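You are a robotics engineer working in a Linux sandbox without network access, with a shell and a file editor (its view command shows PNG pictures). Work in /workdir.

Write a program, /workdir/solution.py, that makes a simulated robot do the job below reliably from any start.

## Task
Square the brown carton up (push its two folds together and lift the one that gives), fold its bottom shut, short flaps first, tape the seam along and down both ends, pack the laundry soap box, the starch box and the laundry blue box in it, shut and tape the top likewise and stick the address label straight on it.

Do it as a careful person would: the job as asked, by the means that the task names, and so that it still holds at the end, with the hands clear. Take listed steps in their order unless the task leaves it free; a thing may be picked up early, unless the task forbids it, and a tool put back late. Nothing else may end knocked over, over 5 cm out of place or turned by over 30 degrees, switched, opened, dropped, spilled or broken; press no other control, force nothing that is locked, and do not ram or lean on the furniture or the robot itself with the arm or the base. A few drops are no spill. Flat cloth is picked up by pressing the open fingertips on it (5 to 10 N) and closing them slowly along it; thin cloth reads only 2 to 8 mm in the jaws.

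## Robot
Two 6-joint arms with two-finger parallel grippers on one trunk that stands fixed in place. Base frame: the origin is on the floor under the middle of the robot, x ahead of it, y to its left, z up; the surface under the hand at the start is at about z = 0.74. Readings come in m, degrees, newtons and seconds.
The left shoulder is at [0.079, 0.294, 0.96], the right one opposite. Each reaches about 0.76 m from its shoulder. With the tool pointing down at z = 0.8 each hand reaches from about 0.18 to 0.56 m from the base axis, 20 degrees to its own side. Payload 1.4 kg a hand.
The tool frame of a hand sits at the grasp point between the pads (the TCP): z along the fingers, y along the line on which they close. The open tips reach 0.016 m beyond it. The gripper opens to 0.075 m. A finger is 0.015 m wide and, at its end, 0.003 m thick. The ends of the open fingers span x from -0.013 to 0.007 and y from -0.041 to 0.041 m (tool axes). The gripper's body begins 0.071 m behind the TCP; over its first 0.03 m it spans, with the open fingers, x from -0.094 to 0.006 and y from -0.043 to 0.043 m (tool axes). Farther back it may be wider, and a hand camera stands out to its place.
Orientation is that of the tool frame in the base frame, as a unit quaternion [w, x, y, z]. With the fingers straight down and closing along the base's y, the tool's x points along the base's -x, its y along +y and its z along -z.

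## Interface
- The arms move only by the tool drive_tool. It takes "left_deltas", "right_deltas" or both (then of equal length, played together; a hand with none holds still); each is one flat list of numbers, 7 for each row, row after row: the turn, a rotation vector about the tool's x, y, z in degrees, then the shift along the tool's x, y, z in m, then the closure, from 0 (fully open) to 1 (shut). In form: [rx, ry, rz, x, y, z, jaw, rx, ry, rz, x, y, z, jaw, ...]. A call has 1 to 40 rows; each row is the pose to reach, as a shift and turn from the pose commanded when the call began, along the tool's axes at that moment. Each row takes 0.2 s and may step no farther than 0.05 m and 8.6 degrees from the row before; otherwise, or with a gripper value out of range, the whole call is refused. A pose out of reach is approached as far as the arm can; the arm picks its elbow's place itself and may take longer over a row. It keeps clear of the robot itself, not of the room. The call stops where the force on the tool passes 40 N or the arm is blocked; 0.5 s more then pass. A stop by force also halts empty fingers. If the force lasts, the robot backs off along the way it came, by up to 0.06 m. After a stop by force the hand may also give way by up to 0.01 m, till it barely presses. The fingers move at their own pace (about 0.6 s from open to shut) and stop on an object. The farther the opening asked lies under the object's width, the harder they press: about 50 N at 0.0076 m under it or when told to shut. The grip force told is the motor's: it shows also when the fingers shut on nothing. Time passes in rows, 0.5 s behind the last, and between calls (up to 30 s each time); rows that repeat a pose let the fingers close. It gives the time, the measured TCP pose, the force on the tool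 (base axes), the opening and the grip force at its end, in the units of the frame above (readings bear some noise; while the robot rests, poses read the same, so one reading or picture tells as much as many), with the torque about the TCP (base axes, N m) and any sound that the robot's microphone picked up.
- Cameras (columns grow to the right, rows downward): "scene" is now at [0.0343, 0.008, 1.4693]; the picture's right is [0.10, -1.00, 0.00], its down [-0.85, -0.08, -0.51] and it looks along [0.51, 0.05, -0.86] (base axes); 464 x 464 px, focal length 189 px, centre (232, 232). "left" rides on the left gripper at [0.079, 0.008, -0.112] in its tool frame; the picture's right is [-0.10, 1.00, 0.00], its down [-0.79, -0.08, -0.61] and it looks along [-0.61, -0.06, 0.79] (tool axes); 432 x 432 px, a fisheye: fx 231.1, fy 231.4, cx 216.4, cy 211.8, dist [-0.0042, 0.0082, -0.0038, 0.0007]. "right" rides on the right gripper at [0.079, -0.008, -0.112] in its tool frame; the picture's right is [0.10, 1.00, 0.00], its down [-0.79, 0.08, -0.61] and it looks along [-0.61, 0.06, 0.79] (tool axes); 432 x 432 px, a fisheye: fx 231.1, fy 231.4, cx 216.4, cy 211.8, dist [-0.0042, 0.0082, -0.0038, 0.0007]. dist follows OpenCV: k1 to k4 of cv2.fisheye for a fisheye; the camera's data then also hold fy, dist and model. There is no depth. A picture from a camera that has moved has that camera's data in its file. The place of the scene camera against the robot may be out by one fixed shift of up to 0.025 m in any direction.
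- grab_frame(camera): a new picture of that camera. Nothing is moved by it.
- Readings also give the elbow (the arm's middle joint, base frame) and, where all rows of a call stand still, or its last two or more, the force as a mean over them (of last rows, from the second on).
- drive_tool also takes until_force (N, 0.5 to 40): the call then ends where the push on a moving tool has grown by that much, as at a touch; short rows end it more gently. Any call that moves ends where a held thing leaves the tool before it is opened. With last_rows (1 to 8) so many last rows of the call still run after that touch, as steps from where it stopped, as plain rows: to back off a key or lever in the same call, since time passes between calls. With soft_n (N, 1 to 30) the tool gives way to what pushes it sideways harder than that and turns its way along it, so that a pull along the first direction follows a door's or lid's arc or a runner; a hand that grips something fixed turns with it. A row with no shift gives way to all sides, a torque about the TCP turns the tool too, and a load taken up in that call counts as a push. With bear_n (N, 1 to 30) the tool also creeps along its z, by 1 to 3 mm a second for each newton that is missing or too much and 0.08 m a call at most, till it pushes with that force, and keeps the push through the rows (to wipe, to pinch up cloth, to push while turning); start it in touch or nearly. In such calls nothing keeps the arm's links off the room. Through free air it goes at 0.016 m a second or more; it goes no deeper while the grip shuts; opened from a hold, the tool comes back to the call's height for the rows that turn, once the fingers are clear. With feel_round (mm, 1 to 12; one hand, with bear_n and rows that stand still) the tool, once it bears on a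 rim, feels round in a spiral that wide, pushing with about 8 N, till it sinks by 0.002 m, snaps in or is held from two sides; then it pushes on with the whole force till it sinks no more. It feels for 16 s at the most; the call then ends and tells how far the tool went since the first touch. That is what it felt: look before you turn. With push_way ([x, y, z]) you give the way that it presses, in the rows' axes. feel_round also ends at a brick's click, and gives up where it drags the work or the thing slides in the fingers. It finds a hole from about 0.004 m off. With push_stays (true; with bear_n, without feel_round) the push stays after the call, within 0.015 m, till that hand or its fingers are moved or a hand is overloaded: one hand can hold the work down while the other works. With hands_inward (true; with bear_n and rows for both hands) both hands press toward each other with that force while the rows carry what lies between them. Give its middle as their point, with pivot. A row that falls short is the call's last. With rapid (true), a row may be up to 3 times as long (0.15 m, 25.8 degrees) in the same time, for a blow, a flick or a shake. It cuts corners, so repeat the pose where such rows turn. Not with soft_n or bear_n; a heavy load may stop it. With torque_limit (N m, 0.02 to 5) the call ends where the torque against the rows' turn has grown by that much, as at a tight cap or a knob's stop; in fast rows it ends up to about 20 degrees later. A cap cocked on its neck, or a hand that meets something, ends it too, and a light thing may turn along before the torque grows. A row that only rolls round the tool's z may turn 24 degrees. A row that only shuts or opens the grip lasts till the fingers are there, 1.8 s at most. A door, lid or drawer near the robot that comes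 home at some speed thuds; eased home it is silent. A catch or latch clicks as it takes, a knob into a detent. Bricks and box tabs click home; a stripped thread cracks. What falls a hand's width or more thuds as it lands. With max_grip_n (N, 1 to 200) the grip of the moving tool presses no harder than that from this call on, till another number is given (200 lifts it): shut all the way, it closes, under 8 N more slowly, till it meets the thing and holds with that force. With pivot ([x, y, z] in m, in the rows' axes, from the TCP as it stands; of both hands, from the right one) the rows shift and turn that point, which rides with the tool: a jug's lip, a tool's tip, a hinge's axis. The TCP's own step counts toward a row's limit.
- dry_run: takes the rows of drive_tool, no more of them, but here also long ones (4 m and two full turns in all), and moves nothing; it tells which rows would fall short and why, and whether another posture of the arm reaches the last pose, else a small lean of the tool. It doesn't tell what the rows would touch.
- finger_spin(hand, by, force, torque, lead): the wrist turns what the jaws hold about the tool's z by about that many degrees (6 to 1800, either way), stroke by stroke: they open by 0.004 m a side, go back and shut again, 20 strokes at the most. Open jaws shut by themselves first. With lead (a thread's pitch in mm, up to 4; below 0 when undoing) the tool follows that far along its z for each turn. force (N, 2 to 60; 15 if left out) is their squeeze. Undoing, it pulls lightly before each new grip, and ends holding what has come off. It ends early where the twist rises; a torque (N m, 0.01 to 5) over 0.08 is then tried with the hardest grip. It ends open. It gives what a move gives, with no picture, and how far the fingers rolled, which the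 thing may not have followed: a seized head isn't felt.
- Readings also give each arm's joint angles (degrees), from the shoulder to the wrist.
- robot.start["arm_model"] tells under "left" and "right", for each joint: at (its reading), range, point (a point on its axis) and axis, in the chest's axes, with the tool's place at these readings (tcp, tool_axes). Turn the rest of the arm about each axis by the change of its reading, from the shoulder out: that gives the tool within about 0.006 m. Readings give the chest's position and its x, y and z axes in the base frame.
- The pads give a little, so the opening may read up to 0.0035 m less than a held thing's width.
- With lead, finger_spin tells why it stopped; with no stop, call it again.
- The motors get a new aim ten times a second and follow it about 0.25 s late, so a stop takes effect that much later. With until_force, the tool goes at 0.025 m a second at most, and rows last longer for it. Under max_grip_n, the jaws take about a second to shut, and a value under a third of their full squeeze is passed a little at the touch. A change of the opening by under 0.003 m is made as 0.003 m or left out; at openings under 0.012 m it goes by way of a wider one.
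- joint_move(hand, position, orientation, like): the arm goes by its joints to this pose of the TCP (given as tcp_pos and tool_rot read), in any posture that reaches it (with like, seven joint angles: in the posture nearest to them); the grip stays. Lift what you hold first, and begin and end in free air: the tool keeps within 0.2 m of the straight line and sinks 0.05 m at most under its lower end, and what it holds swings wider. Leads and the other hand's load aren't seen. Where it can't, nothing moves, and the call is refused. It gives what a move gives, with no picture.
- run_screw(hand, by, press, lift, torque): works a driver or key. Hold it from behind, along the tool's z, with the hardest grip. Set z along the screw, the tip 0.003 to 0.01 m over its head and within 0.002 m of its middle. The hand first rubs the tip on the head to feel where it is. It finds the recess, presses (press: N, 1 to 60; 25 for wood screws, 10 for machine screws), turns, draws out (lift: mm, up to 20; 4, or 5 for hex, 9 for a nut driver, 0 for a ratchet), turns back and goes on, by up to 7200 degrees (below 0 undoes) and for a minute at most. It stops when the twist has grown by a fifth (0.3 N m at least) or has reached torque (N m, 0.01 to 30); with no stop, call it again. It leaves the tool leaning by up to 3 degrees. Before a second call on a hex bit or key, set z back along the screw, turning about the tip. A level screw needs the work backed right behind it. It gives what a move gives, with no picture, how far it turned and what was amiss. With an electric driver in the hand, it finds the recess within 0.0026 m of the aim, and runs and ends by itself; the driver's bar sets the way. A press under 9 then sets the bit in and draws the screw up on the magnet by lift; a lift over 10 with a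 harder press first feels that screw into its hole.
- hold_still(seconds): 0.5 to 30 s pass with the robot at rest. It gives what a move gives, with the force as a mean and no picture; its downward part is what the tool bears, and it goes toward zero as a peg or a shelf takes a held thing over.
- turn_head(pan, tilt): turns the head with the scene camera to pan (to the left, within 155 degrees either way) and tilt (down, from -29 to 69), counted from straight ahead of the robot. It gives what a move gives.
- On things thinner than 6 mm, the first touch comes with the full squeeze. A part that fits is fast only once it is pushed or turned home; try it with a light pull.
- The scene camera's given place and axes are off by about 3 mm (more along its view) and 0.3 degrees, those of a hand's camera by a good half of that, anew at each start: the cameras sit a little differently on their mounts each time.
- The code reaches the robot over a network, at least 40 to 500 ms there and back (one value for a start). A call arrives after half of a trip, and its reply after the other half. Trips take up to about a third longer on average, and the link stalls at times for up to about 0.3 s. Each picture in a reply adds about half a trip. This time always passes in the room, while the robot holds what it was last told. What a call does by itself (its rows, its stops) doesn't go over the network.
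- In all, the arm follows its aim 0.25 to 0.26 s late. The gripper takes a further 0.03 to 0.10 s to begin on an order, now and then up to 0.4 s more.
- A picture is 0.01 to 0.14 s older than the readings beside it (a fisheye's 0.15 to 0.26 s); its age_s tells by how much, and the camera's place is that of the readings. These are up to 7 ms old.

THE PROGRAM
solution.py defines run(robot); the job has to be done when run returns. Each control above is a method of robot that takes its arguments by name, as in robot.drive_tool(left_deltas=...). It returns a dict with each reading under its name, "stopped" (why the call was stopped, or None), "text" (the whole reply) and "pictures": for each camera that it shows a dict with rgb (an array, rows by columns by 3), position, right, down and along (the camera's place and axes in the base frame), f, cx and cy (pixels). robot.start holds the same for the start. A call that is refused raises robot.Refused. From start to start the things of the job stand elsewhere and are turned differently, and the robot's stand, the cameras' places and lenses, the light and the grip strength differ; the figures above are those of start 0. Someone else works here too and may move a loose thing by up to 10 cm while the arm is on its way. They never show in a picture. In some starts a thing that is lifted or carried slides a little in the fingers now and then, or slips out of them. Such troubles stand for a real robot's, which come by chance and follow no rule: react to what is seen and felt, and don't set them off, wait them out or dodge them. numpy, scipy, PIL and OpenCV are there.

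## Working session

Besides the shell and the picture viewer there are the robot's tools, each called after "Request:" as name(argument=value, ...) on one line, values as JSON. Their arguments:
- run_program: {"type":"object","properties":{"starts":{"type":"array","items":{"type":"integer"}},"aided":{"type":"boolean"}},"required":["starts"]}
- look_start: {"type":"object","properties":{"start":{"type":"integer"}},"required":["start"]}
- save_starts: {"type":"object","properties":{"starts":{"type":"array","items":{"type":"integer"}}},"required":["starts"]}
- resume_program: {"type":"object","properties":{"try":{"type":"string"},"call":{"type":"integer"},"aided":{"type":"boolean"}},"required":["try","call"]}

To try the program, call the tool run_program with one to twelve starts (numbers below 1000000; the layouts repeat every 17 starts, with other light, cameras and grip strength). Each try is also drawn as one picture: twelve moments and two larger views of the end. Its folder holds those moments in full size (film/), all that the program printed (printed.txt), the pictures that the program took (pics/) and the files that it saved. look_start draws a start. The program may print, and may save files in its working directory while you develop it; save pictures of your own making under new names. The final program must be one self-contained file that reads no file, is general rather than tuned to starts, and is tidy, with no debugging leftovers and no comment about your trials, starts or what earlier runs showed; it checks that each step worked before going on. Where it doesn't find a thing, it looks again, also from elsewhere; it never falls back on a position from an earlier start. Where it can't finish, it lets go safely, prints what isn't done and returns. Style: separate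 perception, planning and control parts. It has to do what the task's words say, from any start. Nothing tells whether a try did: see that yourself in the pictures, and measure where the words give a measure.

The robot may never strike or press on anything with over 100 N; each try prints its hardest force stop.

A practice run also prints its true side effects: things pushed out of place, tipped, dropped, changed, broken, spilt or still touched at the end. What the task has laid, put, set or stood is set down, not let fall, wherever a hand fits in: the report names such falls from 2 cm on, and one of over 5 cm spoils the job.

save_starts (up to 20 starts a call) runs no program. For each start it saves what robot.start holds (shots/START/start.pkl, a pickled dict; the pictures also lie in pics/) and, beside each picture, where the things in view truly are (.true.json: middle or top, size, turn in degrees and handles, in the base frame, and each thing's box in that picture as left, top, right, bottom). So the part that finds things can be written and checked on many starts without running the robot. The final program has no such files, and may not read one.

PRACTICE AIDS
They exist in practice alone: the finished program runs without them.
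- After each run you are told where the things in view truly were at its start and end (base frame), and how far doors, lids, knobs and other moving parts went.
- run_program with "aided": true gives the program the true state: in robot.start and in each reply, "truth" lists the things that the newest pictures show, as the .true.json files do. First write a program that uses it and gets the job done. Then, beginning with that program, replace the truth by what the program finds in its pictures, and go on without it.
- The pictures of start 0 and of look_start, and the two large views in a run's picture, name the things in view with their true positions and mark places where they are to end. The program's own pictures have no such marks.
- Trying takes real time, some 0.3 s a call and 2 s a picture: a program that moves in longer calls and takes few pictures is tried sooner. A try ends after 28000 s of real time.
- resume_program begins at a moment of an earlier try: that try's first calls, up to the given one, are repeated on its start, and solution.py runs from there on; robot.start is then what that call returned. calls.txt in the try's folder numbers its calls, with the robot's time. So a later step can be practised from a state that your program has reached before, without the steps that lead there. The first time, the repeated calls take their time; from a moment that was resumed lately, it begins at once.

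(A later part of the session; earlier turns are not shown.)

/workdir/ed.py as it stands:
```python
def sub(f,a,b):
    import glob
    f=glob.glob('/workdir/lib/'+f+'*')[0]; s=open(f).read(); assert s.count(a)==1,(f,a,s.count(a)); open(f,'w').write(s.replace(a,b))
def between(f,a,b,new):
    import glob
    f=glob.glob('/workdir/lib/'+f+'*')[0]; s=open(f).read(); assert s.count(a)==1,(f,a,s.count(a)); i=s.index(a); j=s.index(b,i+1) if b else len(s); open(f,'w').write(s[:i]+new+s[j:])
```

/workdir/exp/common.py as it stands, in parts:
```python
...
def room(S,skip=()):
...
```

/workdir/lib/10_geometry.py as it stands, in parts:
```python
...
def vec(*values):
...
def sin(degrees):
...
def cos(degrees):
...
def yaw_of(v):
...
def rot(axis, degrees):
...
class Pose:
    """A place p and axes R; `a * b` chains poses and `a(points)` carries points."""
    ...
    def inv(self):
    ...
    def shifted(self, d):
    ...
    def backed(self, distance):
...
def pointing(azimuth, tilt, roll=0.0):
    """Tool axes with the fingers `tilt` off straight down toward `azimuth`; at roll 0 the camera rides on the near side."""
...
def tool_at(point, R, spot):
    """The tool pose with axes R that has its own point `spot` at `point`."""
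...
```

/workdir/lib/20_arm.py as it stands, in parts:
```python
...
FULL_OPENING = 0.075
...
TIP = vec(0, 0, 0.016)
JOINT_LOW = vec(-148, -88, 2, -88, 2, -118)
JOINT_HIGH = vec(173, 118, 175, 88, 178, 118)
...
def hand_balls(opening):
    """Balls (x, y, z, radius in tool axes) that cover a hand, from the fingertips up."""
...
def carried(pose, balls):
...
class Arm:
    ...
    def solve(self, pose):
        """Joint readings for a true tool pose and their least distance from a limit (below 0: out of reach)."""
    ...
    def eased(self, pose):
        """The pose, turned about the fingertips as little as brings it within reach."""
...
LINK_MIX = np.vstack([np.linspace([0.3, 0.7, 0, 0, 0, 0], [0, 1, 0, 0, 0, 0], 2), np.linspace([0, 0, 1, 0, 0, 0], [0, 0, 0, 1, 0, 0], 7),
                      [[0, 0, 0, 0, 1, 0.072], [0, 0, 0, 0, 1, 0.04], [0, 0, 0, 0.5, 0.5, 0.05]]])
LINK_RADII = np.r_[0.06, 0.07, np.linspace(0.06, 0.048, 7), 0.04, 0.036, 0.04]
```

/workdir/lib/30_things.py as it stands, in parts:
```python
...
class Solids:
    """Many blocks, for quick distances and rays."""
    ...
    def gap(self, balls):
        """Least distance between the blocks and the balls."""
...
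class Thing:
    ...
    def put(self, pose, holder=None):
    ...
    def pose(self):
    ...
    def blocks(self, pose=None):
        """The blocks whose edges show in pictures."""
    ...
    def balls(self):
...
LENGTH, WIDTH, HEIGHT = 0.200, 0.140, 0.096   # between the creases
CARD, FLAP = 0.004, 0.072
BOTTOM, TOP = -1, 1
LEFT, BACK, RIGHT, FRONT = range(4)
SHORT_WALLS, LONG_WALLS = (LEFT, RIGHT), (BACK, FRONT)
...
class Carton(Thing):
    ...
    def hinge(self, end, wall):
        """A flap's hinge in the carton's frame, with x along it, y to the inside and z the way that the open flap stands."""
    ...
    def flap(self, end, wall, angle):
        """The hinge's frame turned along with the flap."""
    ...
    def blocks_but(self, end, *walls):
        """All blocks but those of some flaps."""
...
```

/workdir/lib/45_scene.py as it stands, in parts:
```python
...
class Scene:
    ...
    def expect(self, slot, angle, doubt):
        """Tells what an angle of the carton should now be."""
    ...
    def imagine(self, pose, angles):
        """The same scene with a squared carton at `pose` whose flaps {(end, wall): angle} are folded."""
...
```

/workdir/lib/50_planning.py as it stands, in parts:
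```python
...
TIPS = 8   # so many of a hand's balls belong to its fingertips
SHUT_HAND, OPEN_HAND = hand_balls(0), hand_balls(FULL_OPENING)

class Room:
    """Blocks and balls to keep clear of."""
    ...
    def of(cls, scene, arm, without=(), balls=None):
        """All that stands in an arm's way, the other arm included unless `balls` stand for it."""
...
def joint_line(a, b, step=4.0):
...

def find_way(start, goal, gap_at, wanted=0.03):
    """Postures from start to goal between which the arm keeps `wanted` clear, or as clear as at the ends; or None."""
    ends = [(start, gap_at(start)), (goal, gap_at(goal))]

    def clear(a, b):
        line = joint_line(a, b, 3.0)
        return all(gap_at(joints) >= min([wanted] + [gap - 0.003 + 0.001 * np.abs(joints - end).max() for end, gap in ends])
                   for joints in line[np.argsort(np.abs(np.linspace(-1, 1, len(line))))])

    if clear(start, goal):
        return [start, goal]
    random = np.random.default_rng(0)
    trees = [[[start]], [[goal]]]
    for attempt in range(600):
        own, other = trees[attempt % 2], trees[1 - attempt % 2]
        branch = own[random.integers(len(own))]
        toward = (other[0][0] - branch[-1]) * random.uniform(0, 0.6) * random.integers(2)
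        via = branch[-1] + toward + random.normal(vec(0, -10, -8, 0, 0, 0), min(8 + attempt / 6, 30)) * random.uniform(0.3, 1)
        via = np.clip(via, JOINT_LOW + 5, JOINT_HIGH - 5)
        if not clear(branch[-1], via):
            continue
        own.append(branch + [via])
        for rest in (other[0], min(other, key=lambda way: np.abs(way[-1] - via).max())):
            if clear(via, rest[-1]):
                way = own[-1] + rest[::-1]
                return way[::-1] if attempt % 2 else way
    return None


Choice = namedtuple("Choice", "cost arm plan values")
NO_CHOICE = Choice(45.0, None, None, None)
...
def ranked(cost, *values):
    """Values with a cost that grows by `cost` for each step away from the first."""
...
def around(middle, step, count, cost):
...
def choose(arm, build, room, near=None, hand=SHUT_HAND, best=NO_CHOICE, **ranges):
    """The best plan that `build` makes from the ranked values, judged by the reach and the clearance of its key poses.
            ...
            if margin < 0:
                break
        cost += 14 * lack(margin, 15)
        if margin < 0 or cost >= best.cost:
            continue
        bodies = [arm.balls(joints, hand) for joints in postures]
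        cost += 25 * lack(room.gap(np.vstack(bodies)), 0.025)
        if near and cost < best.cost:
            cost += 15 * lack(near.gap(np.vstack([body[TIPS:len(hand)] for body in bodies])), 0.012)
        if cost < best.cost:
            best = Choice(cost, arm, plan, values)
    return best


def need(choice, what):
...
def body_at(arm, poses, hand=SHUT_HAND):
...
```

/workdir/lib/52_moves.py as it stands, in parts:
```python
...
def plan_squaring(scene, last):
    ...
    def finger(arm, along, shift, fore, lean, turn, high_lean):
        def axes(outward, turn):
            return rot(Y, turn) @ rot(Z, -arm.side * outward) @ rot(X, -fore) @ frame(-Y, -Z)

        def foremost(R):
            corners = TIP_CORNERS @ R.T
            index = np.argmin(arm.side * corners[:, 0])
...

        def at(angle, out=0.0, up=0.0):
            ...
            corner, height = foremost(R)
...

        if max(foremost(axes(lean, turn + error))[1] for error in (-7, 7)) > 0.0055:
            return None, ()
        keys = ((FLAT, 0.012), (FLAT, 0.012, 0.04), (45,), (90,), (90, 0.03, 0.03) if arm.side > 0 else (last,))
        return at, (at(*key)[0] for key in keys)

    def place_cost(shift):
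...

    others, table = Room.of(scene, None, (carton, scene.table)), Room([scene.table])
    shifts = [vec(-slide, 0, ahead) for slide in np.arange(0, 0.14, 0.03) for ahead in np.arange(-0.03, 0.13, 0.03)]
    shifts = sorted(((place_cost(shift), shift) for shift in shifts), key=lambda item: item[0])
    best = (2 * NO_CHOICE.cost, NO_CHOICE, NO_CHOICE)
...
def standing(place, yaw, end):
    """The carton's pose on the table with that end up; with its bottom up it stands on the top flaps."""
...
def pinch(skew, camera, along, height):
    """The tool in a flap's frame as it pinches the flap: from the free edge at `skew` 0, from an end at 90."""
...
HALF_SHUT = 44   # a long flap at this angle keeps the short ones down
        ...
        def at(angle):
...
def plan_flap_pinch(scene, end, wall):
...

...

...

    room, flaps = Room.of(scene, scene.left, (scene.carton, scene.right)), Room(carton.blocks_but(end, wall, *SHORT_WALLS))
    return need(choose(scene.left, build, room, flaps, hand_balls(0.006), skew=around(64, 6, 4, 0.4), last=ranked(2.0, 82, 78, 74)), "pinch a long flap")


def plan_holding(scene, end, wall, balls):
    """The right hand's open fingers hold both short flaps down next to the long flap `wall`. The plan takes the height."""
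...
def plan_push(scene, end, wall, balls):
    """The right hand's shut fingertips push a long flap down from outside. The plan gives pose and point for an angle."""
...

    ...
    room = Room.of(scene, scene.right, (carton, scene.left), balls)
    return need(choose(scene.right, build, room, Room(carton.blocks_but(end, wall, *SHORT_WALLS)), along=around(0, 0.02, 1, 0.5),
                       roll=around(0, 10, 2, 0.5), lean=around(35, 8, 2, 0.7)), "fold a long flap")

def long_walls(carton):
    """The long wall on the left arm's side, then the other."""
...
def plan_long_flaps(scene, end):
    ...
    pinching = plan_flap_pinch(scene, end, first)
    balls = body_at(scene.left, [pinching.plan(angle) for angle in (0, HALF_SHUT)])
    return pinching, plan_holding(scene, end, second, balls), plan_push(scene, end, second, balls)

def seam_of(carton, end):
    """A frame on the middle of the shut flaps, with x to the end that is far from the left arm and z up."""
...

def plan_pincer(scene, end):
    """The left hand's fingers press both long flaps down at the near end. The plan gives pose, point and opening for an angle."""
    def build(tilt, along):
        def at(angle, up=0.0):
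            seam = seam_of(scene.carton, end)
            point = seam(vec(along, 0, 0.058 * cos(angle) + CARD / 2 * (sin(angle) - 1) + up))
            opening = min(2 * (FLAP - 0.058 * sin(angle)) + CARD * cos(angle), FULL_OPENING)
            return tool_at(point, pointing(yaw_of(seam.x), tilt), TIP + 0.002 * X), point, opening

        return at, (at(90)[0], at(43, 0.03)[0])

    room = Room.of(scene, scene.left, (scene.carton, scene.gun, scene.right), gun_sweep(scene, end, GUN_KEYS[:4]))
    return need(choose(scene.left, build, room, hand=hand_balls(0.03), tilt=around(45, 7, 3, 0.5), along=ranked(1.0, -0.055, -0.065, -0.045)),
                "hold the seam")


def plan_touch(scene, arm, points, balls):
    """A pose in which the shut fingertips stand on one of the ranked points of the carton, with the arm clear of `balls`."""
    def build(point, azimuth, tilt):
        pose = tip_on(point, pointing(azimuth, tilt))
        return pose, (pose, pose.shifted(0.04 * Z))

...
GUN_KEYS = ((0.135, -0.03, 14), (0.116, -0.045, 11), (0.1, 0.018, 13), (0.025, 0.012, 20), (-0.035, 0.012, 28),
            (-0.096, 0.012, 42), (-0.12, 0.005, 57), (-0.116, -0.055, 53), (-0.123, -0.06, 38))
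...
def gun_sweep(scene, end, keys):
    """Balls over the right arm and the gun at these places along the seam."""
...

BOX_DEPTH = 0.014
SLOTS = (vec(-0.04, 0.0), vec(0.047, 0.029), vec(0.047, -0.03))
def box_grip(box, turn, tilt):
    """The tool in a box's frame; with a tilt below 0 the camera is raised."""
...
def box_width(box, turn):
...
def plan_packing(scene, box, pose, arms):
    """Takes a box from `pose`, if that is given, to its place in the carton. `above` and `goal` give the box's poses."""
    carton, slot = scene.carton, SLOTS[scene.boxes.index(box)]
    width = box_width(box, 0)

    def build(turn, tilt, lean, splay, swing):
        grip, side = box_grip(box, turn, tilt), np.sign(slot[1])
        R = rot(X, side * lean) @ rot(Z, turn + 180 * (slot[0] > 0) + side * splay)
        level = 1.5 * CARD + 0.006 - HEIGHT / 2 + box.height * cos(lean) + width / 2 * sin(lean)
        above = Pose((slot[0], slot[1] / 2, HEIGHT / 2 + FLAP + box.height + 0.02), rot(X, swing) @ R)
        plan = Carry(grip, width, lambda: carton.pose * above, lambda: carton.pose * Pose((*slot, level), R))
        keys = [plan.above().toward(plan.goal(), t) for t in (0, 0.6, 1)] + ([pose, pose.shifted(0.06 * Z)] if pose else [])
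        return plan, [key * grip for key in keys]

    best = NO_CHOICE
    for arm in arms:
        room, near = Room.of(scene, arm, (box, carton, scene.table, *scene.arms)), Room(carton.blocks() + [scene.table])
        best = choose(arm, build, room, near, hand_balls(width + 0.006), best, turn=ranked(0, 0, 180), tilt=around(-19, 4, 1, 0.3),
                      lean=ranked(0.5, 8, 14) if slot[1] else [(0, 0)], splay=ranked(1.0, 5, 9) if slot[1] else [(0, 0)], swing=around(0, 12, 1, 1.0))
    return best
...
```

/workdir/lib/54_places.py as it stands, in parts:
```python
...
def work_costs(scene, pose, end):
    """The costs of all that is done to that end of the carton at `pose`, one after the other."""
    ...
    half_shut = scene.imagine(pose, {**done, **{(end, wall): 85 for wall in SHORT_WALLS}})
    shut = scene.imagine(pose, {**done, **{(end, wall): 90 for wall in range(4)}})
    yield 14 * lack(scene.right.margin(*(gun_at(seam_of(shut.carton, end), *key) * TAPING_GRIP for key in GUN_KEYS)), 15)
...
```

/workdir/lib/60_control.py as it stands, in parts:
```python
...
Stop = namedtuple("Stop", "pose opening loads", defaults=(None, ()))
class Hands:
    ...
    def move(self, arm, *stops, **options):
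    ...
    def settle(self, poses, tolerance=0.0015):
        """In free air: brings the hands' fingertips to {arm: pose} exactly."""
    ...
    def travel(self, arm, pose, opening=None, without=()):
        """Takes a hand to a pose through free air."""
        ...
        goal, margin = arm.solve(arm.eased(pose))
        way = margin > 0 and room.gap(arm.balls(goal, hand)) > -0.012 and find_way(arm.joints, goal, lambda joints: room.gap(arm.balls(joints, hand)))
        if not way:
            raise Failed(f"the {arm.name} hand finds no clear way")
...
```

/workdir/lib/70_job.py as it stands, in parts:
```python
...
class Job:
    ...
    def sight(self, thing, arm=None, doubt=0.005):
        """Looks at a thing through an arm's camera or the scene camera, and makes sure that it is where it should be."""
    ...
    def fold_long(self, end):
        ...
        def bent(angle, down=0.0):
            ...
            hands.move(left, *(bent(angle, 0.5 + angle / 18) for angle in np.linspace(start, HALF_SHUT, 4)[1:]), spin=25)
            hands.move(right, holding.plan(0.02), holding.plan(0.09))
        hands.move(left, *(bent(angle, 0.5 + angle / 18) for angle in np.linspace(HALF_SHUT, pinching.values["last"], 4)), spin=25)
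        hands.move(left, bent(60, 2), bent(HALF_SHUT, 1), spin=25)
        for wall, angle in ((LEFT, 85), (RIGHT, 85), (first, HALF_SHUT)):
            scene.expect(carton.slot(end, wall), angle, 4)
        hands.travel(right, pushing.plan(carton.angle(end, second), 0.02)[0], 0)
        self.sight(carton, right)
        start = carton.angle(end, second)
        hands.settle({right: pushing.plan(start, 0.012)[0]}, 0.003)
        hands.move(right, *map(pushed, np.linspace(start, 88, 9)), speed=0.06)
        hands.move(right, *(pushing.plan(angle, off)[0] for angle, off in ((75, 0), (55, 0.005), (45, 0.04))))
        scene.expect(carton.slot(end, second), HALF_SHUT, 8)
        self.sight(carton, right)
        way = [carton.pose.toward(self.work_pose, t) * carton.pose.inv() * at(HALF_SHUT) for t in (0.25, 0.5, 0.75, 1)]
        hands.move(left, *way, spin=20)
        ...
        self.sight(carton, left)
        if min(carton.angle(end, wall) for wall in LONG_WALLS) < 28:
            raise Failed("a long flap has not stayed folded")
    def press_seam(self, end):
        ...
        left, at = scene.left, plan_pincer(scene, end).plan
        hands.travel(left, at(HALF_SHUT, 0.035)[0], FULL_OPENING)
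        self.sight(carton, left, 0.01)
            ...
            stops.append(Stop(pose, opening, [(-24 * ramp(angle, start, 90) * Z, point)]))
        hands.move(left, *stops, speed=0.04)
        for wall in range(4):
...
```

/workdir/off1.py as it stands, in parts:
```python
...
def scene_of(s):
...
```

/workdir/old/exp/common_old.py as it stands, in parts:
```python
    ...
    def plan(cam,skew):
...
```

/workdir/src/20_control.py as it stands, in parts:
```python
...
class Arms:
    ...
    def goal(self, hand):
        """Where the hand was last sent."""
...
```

```bash
cd /workdir; cat > /tmp/e1.py <<'E'
from ed import *
between('50','def find_way(','Choice = namedtuple','''def find_way(starts, goals, gap_at):
    """Postures from starts[0] to goals[0] between which the arm keeps well clear, or as clear as at the ends; or None.

    The further starts and goals are postures near them that are worth trying on the way.
    """
    ends = [(end, gap_at(end)) for end in (starts[0], goals[0])]

    def clear(a, b):
        line = joint_line(a, b, 3.0)
        return all(gap_at(joints) >= min([wanted] + [gap - 0.003 + wanted / 30 * np.abs(joints - end).max() for end, gap in ends])
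                   for joints in line[np.argsort(np.abs(np.linspace(-1, 1, len(line))))])

    random = np.random.default_rng(0)
    for wanted in (0.03, 0.018, 0.009):
        trees = [[[end]] + [[end, via] for via in vias if clear(end, via)] for end, *vias in (starts, goals)]
        for out, back in sorted(product(*trees), key=lambda pair: len(pair[0]) + len(pair[1])):
            if clear(out[-1], back[-1]):
                return out + back[::-1]
        for attempt in range(250):
            own, other = trees[attempt % 2], trees[1 - attempt % 2]
            branch = own[random.integers(len(own))]
            toward = (other[0][0] - branch[-1]) * random.uniform(0, 0.6) * random.integers(2)
            via = branch[-1] + toward + random.normal(vec(0, -10, -8, 0, 0, 0), min(8 + attempt / 5, 30)) * random.uniform(0.3, 1)
            via = np.clip(via, JOINT_LOW + 5, JOINT_HIGH - 5)
            if not clear(branch[-1], via):
                continue
            own.append(branch + [via])
            for rest in (other[0], min(other, key=lambda way: np.abs(way[-1] - via).max())):
                if clear(via, rest[-1]):
                    way = own[-1] + rest[::-1]
                    return way[::-1] if attempt % 2 else way
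    return None


def escapes(arm, pose):
    """Postures in which the hand has drawn back or risen from a pose."""
    solved = [arm.solve(arm.eased(away)) for away in (pose.backed(0.06), pose.shifted(0.06 * Z), pose.shifted(0.13 * Z))]
    return [joints for joints, margin in solved if margin > 0]


''')
sub('60','''        way = margin > 0 and room.gap(arm.balls(goal, hand)) > -0.012 and find_way(arm.joints, goal, lambda joints: room.gap(arm.balls(joints, hand)))
''','''
        def gap_at(joints):
            return room.gap(arm.balls(joints, hand))

        way = margin > 0 and gap_at(goal) > -0.012 and find_way([arm.joints, *escapes(arm, arm.pose)], [goal, *escapes(arm, pose)], gap_at)
''')
sub('50','body[TIPS:len(hand)]','body[TIPS:]')
sub('52','''        if max(foremost(axes(lean, turn + error))[1] for error in (-7, 7)) > 0.0055:
            return None, ()
''','''        if max(foremost(axes(lean, turn + error))[1] for error in (-7, 7)) > 0.0055:
            return None, ()
        if opened.gap(carried((carton.pose * Pose(shift)).inv() * at(90)[0], SHUT_HAND[-CAMERA:])) < 0.01:
            return None, ()
''')
sub('52','''    others, table = Room.of(scene, None, (carton, scene.table)), Room([scene.table])
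''','''    others, table = Room.of(scene, None, (carton, scene.table)), Room([scene.table])
    opened = Room(scene.imagine(Pose(), {}).carton.blocks())
''')
sub('50','''SHUT_HAND, OPEN_HAND =''','''CAMERA = 5   # and so many of the last to its camera
SHUT_HAND, OPEN_HAND =''')
sub('52','''        keys = [plan.above().toward(plan.goal(), t) for t in (0, 0.6, 1)] + ([pose, pose.shifted(0.06 * Z)] if pose else [])
        return plan, [key * grip for key in keys]

    best = NO_CHOICE
''','''        taking = [pose * grip, (pose * grip).backed(0.07), pose.shifted(0.06 * Z) * grip] if pose else []
        if any(walls.gap(carried(key, OPEN_HAND)) < 0.015 for key in taking):
            return None, ()
        return plan, [plan.above().toward(plan.goal(), t) * grip for t in (0, 0.6, 1)] + taking

    best, walls = NO_CHOICE, Room(carton.blocks())
''')
E
python3 /tmp/e1.py;  time OMP_NUM_THREADS=1 timeout 570 python3 fake.py 1 3 4 6 7 8 9 10 2>&1 | tail -20
```

```text
1 sim 400 calls 123 real 40  FAILED 9 stand the carton top up: no hand can bring the carton to a place of work @stand_up:191 plan_work_place:76 need:135
3 sim 408 calls 124 real 33  FAILED 9 stand the carton top up: no hand can bring the carton to a place of work @stand_up:191 plan_work_place:76 need:135
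4 sim 404 calls 123 real 51  FAILED 9 stand the carton top up: no hand can bring the carton to a place of work @stand_up:191 plan_work_place:76 need:135
6 sim 405 calls 123 real 39  FAILED 9 stand the carton top up: no hand can bring the carton to a place of work @stand_up:191 plan_work_place:76 need:135
7 sim 410 calls 124 real 31  FAILED 9 stand the carton top up: no hand can bring the carton to a place of work @stand_up:191 plan_work_place:76 need:135
8 sim 398 calls 123 real 40  FAILED 9 stand the carton top up: no hand can bring the carton to a place of work @stand_up:191 plan_work_place:76 need:135
9 sim 398 calls 123 real 32  FAILED 9 stand the carton top up: no hand can bring the carton to a place of work @stand_up:191 plan_work_place:76 need:135
10 sim 399 calls 124 real 34  FAILED 9 stand the carton top up: no hand can bring the carton to a place of work @stand_up:191 plan_work_place:76 need:135
real	2m42.578s
user	5m4.675s
sys	0m0.740s
```

```bash
cd /workdir; cat > off5.py <<'E'
from off1 import *
S=scene_of(0); S.put(S.gun,Pose((0.4,-0.6,0.77)),0.001)
for end in (BOTTOM,TOP):
  for place,yaw in (((0.41,-0.15),-52),((0.38,-0.17),-60),((0.44,-0.19),-45),((0.47,-0.15),-45)):
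    out=[]; t=time.time()
    try:
        for c in work_costs(S,standing(vec(*place),yaw,end),end): out.append(round(c,1))
    except Failed as e: out.append(e)
    print(end,place,yaw,*out,'t',round(time.time()-t,1))
E
OMP_NUM_THREADS=1 python3 off5.py
```

```text
-1 (0.41, -0.15) -52 0.0 1.0 3.6 11.0 1.4 1.7 5.8 t 1.3
-1 (0.38, -0.17) -60 0.0 1.0 6.4 11.5 0.0 0.8 3.4 t 1.2
-1 (0.44, -0.19) -45 0.0 1.0 3.4 10.8 3.0 8.2 no hand can lay the carton over t 1.4
-1 (0.47, -0.15) -45 0.0 1.0 3.5 12.0 1.4 9.5 no hand can lay the carton over t 1.4
1 (0.41, -0.15) -52 0.0 1.0 3.6 no hand can pinch a long flap t 0.2
1 (0.38, -0.17) -60 0.0 1.0 3.6 no hand can pinch a long flap t 0.2
1 (0.44, -0.19) -45 0.1 1.0 3.4 no hand can pinch a long flap t 0.1
1 (0.47, -0.15) -45 0.0 1.0 3.5 25.4 1.4 3.5 2.0 45.0 9.2 45.0 t 0.3
```

```bash
cd /workdir; cat > off5.py <<'E'
from off1 import *
S=scene_of(0); S.put(S.gun,Pose((0.4,-0.6,0.77)),0.001)
for b in S.boxes: b.found=False
def worst(B,blocks):
    c=[(Solids([b]).gap(B),i) for i,b in enumerate(blocks)]; g,i=min(c); return f'{g*1000:.0f}(b{i},k{np.argmin([Solids([blocks[i]]).gap(b[None]) for b in B])})'
for end in (BOTTOM,TOP):
    I=S.imagine(standing(vec(0.41,-0.15),-52,end),{**{(end,w):80 for w in SHORT_WALLS},**{(BOTTOM,w):90 for w in range(4) if end==TOP}}); C=I.carton
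    wall=long_walls(C)[0]; near=-np.sign((C.pose*C.hinge(end,wall)).x@seam_of(C,end).x); room=Room.of(I,I.left,(C,I.right))
    for skew in (40,50,60,70):
        out=[]
        for a in (0,44,74,82):
            P=C.pose*C.flap(end,wall,a)*pinch(near*skew,near,near*0.073,0.056); j,m=I.left.solve(P); B=I.left.balls(j,hand_balls(0.006))
            out.append(f'a{a} m{m:.0f} room {worst(B,room.solids.blocks)} near {worst(B[TIPS:],C.blocks_but(end,wall,*SHORT_WALLS))}')
        print(end,skew,*out)
I=S.imagine(standing(vec(0.41,-0.15),-52,TOP),{(BOTTOM,w):90 for w in range(4)}); C=I.carton
for box in S.boxes:
    ch=plan_packing(I,box,None,[I.right]); print(ch.cost,ch.values)
    if ch.plan:
      for t in (0,.6,1):
        j,m=I.right.solve(ch.plan.above().toward(ch.plan.goal(),t)*ch.plan.grip); print(round(m),worst(I.right.balls(j,hand_balls(0.05))[TIPS:],C.blocks()))
E
OMP_NUM_THREADS=1 python3 off5.py
```

```text
-1 40 a0 m55 room 162(b1,k75) near 66(b3,k1) a44 m48 room 115(b1,k75) near 10(b4,k48) a74 m23 room 80(b1,k75) near -13(b4,k37) a82 m20 room 48(b0,k68) near -12(b4,k28)
-1 50 a0 m74 room 165(b1,k75) near 63(b3,k0) a44 m53 room 119(b1,k77) near 12(b4,k44) a74 m33 room 75(b0,k68) near -13(b4,k28) a82 m28 room 39(b0,k82) near -12(b4,k37)
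-1 60 a0 m62 room 159(b0,k73) near 59(b3,k0) a44 m53 room 125(b1,k77) near 22(b4,k40) a74 m30 room 63(b0,k82) near -11(b4,k28) a82 m18 room 31(b0,k82) near -13(b4,k28)
-1 70 a0 m51 room 148(b0,k73) near 55(b3,k1) a44 m44 room 132(b1,k77) near 28(b4,k38) a74 m19 room 50(b0,k82) near 1(b4,k28) a82 m10 room 24(b0,k82) near -2(b2,k6)
1 40 a0 m70 room 145(b11,k0) near 66(b1,k1) a44 m48 room 92(b0,k73) near 10(b8,k48) a74 m23 room 12(b0,k68) near -13(b8,k37) a82 m20 room -19(b0,k68) near -12(b8,k28)
1 50 a0 m65 room 142(b0,k73) near 63(b1,k0) a44 m53 room 96(b0,k73) near 12(b8,k44) a74 m32 room 6(b0,k68) near -13(b8,k28) a82 m17 room -31(b0,k82) near -12(b8,k37)
1 60 a0 m53 room 122(b11,k73) near 59(b1,k0) a44 m48 room 95(b0,k82) near 22(b8,k40) a74 m17 room -7(b0,k82) near -11(b8,k28) a82 m7 room -39(b0,k82) near -13(b8,k28)
1 70 a0 m44 room 95(b11,k73) near 55(b1,k1) a44 m29 room 67(b0,k82) near 28(b8,k38) a74 m5 room -19(b0,k82) near 1(b8,k28) a82 m-2 room -41(b0,k82) near -2(b2,k6)
45.0 None
1.4906025402217538 {'turn': 0, 'tilt': -19, 'lean': 14, 'splay': 5, 'swing': 0}
15 64(b11,k5)
15 19(b9,k22)
16 9(b9,k75)
45.0 None
```

```bash
cd /workdir; cat > off5.py <<'E'
from off1 import *
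S=scene_of(0); S.put(S.gun,Pose((0.4,-0.6,0.77)),0.001); print(len(SHUT_HAND))
def worst(B,blocks):
    c=[(Solids([b]).gap(B),i) for i,b in enumerate(blocks)]; g,i=min(c); return f'{g*1000:.0f}(b{i},k{np.argmin([Solids([blocks[i]]).gap(b[None]) for b in B])})'
for place,yaw in (((0.41,-0.15),-52),((0.44,-0.15),-45)):
 for flip in (0,180):
  I=S.imagine(standing(vec(*place),yaw+flip,TOP),{(BOTTOM,w):90 for w in range(4)}); C=I.carton
  for box in S.boxes:
    import dev
    ch=plan_packing(I,box,None,[I.right]); print(flip,box.name,round(ch.cost,1),ch.values)
    slot=SLOTS[S.boxes.index(box)]; width=box_width(box,0)
    if ch.plan is None:
     for turn in (0,180):
      for tilt in (-19,-11):
        lean,splay=(8,5) if slot[1] else (0,0); side=np.sign(slot[1]); R = rot(X, side * lean) @ rot(Z, turn + 180 * (slot[0] > 0) + side * splay)
        level = 1.5 * CARD + 0.006 - HEIGHT / 2 + box.height * cos(lean) + width / 2 * sin(lean)
        j,m=I.right.solve(C.pose*Pose((*slot,level),R)*box_grip(box,turn,tilt)); B=I.right.balls(j,hand_balls(width+0.006)); n=len(SHUT_HAND)
        if turn==0: print('   ',tilt,j.round(),round(m),worst(B[TIPS:n],C.blocks()),worst(B[n:],C.blocks()))
E
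OMP_NUM_THREADS=1 python3 off5.py
```

```text
74
0 laundry soap box 45.0 None
    -19 [15. 45. 95. 48. 73. 66.] 40 8(b10,k65) -31(b9,k9)
    -11 [18. 41. 99. 45. 80. 69.] 43 -9(b10,k65) -14(b9,k9)
0 starch box 1.5 {'turn': 0, 'tilt': -19, 'lean': 14, 'splay': 5, 'swing': 0}
0 laundry blue box 45.0 None
    -19 [ 31.  39. 104.  44. 110. -92.] 26 4(b11,k31) -27(b9,k9)
    -11 [ 28.  38. 103.  46. 102. -95.] 23 -3(b8,k65) -14(b9,k9)
180 laundry soap box 45.0 None
    -19 [ 32.  37. 108.  32. 109. -96.] 22 8(b10,k65) -20(b11,k9)
    -11 [ 29.  36. 107.  35. 101. -99.] 19 -9(b10,k65) -7(b11,k9)
180 starch box 45.0 None
    -19 [16. 46. 91. 59. 76. 62.] 29 4(b9,k30) -34(b11,k9)
    -11 [19. 42. 95. 55. 83. 66.] 33 -1(b8,k65) -18(b11,k9)
180 laundry blue box 14.4 {'turn': 0, 'tilt': -15, 'lean': 14, 'splay': 9, 'swing': 0}
0 laundry soap box 45.0 None
    -19 [14. 52. 81. 57. 74. 58.] 31 8(b10,k65) -30(b8,k9)
    -11 [17. 47. 87. 52. 80. 61.] 36 -9(b10,k65) -15(b9,k9)
0 starch box 7.5 {'turn': 0, 'tilt': -19, 'lean': 14, 'splay': 5, 'swing': 0}
0 laundry blue box 45.0 None
    -19 [  29.   41.   99.   43.  111. -102.] 16 4(b11,k31) -23(b9,k9)
    -11 [  26.   41.   96.   47.  103. -105.] 13 -3(b8,k65) -11(b9,k9)
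180 laundry soap box 45.0 None
    -19 [  30.   40.  104.   31.  108. -106.] 12 8(b10,k65) -15(b11,k9)
    -11 [  27.   39.  101.   36.  100. -109.] 9 -9(b10,k65) -5(b11,k9)
180 starch box 45.0 None
    -19 [15. 53. 77. 67. 78. 55.] 21 4(b9,k30) -31(b11,k9)
    -11 [18. 48. 83. 62. 84. 58.] 26 -1(b8,k65) -18(b11,k9)
180 laundry blue box 14.4 {'turn': 0, 'tilt': -15, 'lean': 14, 'splay': 9, 'swing': 0}
```

```bash
cd /workdir; cat > /tmp/e1.py <<'E'
from ed import *
sub('20','[[0, 0, 0, 0, 1, 0.072], [0, 0, 0, 0, 1, 0.04], [0, 0, 0, 0.5, 0.5, 0.05]]','[[0, 0, 0, 0, 1, 0.08], [0, 0, 0, 0, 1, 0.045], [0, 0, 0, 0.5, 0.5, 0.05]]')
sub('20','0.04, 0.036, 0.04]','0.032, 0.032, 0.04]')
sub('52','BOX_DEPTH = 0.014','BOX_DEPTH, BOX_DROP = 0.012, 0.01')
sub('52','level = 1.5 * CARD + 0.006 - HEIGHT / 2 + box.height * cos(lean) + width / 2 * sin(lean)','level = 1.5 * CARD + BOX_DROP - HEIGHT / 2 + box.height * cos(lean) + width / 2 * abs(sin(lean))')
sub('52','''        grip, side = box_grip(box, turn, tilt), np.sign(slot[1])
''','''        grip, side = box_grip(box, turn, tilt), np.sign(slot[1]) or 1
''')
sub('52','''tilt=around(-19, 4, 1, 0.3),
                      lean=ranked(0.5, 8, 14) if slot[1] else [(0, 0)], splay=ranked(1.0, 5, 9) if slot[1] else [(0, 0)], swing=around(0, 12, 1, 1.0))''','''tilt=around(-15, 4, 1, 0.3),
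                      lean=ranked(0.5, 8, 14, 3) if slot[1] else around(0, 7, 2, 0.7), splay=ranked(1.0, 5, 9) if slot[1] else [(0, 0)],
                      swing=around(0, 12, 1, 1.0))''')
sub('52','''    room, flaps = Room.of(scene, scene.left, (scene.carton, scene.right)), Room(carton.blocks_but(end, wall, *SHORT_WALLS))
    return need(choose(scene.left, build, room, flaps, hand_balls(0.006), skew=around(64, 6, 4, 0.4), last=ranked(2.0, 82, 78, 74)), "pinch a long flap")''',
'''    room, walls = Room.of(scene, scene.left, (scene.carton, scene.right)), Room(carton.blocks()[:4])
    return need(choose(scene.left, build, room, walls, hand_balls(0.006), skew=around(56, 6, 3, 0.4), last=ranked(1.5, 80, 76, 72, 68)), "pinch a long flap")''')
sub('52','''    balls = body_at(scene.left, [pinching.plan(angle) for angle in (0, HALF_SHUT)])
    return pinching, plan_holding(scene, end, second, balls), plan_push(scene, end, second, balls)''','''    balls = [body_at(scene.left, [pinching.plan(angle)]) for angle in (0, HALF_SHUT, pinching.values["last"])]
    return pinching, plan_holding(scene, end, second, np.vstack(balls[:2])), plan_push(scene, end, second, np.vstack(balls[1:]))''')
sub('52','along=around(0, 0.02, 1, 0.5),\n                       roll','along=around(0.02, 0.02, 1, 0.5),\n                       roll')
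between('52','def plan_pincer(','def plan_touch(','''def plan_pincer(scene, end):
    """The left hand's fingers press both long flaps down at the near end. The plan gives pose, point and opening as they go from 0 to 1."""
    carton = scene.carton

    def build(tilt, along):
        def at(progress, up=0.0):
            seam = seam_of(carton, end)
            angles = [90 - (1 - progress) * (90 - min(carton.angle(end, wall), 60)) for wall in long_walls(carton)]
            spots = [(side * (FLAP + CARD / 2 * cos(angle) - 0.058 * sin(angle)), 0.058 * cos(angle) + CARD / 2 * (sin(angle) - 1))
                     for side, angle in zip((1, -1), angles)]
            point = seam(vec(along, *np.mean(spots, axis=0) + (0, up)))
            return tool_at(point, pointing(yaw_of(seam.x), tilt), TIP + 0.002 * X), point, min(spots[0][0] - spots[1][0], FULL_OPENING)

        return at, (at(1)[0], at(0, 0.03)[0])

    room = Room.of(scene, scene.left, (carton, scene.gun, scene.right), gun_sweep(scene, end, GUN_KEYS[:4]))
    return need(choose(scene.left, build, room, hand=hand_balls(0.03), tilt=around(45, 7, 3, 0.5), along=ranked(1.0, -0.055, -0.065, -0.045)),
                "hold the seam")


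''')
between('70','''        hands.move(left, *(bent(angle, 0.5 + angle / 18) for angle in np.linspace(HALF_SHUT, pinching''','''        scene.expect(carton.slot(end, second), HALF_SHUT, 8)''','''        for wall, angle in ((LEFT, 85), (RIGHT, 85), (first, HALF_SHUT)):
            scene.expect(carton.slot(end, wall), angle, 4)
        hands.travel(right, pushing.plan(carton.angle(end, second), 0.02)[0], 0)
        self.sight(carton, right)
        start = carton.angle(end, second)
        hands.settle({right: pushing.plan(start, 0.012)[0]}, 0.003)
        hands.move(right, *map(pushed, np.linspace(start, 88, 9)), speed=0.06)
        hands.move(left, *(bent(angle, 1) for angle in (60, pinching.values["last"])), spin=25)
        hands.move(left, bent(60), bent(HALF_SHUT), spin=25)
        hands.move(right, *(pushing.plan(angle, off)[0] for angle, off in ((75, 0), (55, 0.005), (45, 0.04))))
''')
sub('70','''            hands.move(right, holding.plan(0.02), holding.plan(0.09))
''','''            hands.move(right, holding.plan(0.02), holding.plan(0.09))
        else:
            hands.move(left, bent(HALF_SHUT, 2), spin=25)
''')
sub('70','for wall in LONG_WALLS) < 28:','for wall in LONG_WALLS) < 22:')
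between('70','''        hands.travel(left, at(HALF_SHUT, 0.035)[0], FULL_OPENING)''','''        hands.move(left, *stops, speed=0.04)''','''        hands.travel(left, at(0, 0.035)[0], FULL_OPENING)
        self.sight(carton, left, 0.01)
        hands.settle({left: at(0, 0.02)[0]}, 0.002)
        stops = []
        for progress in np.linspace(0, 1, 6):
            pose, point, opening = at(progress)
            stops.append(Stop(pose, opening, [(-24 * progress * Z, point)]))
''')
sub('54','''    shut = scene.imagine(pose, {**done, **{(end, wall): 90 for wall in range(4)}})''','''    shut = scene.imagine(pose, {**done, **{(end, wall): 90 for wall in range(4)}})''')
E
python3 /tmp/e1.py; cat > off5.py <<'E'
from off1 import *
S=scene_of(0); S.put(S.gun,Pose((0.4,-0.6,0.77)),0.001)
for end in (BOTTOM,TOP):
  for place,yaw in (((0.41,-0.15),-52),((0.41,-0.15),128),((0.38,-0.17),-60),((0.44,-0.19),-45),((0.44,-0.15),-45),((0.47,-0.15),-45)):
    out=[]; t=time.time()
    try:
        for c in work_costs(S,standing(vec(*place),yaw,end),end): out.append(round(c,1))
    except Failed as e: out.append(e)
    print(end,place,yaw,*out,'t',round(time.time()-t,1))
E
OMP_NUM_THREADS=1 python3 off5.py
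```

```text
-1 (0.41, -0.15) -52 0.0 1.1 3.6 9.2 1.4 1.7 5.8 t 1.3
-1 (0.41, -0.15) 128 0.0 1.1 3.6 9.2 1.7 1.4 5.8 t 1.3
-1 (0.38, -0.17) -60 0.0 1.1 6.4 9.2 0.0 0.8 3.4 t 1.3
-1 (0.44, -0.19) -45 0.0 1.1 3.4 9.3 3.0 8.2 no hand can lay the carton over t 1.4
-1 (0.44, -0.15) -45 0.0 1.1 3.4 9.3 1.4 5.9 no hand can lay the carton over t 1.4
-1 (0.47, -0.15) -45 0.0 1.1 3.5 10.5 1.4 9.5 no hand can lay the carton over t 1.3
1 (0.41, -0.15) -52 0.0 1.1 3.6 10.7 1.4 0.6 2.0 5.9 0.8 17.5 t 0.4
1 (0.41, -0.15) 128 0.0 1.1 3.6 10.7 0.6 1.4 2.0 2.9 24.1 2.5 t 0.4
1 (0.38, -0.17) -60 0.0 1.1 3.6 17.4 0.0 0.0 2.0 5.8 0.8 21.5 t 0.4
1 (0.44, -0.19) -45 0.1 1.1 3.4 16.0 3.0 2.9 2.0 14.7 15.5 12.7 t 0.5
1 (0.44, -0.15) -45 0.0 1.1 3.4 16.0 1.4 1.6 2.0 10.5 6.8 12.0 t 0.4
1 (0.47, -0.15) -45 0.0 1.1 3.5 9.2 1.4 3.5 2.0 11.8 9.4 11.7 t 0.4
```

```bash
cd /workdir; cat > /tmp/e1.py <<'E'
from ed import *
sub('52','''lambda: carton.pose * above, lambda: carton.pose * Pose((*slot, level), R))''','''lambda: inside() * above, lambda: inside() * Pose((*slot, level), R))''')
sub('52','''    width = box_width(box, 0)

''','''    width = box_width(box, 0)

    def inside():
        return Pose(carton.pose.p, seam_of(carton, TOP).R)

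''')
E
python3 /tmp/e1.py; ./mk.py 30 0
```

```text
(no output)
```

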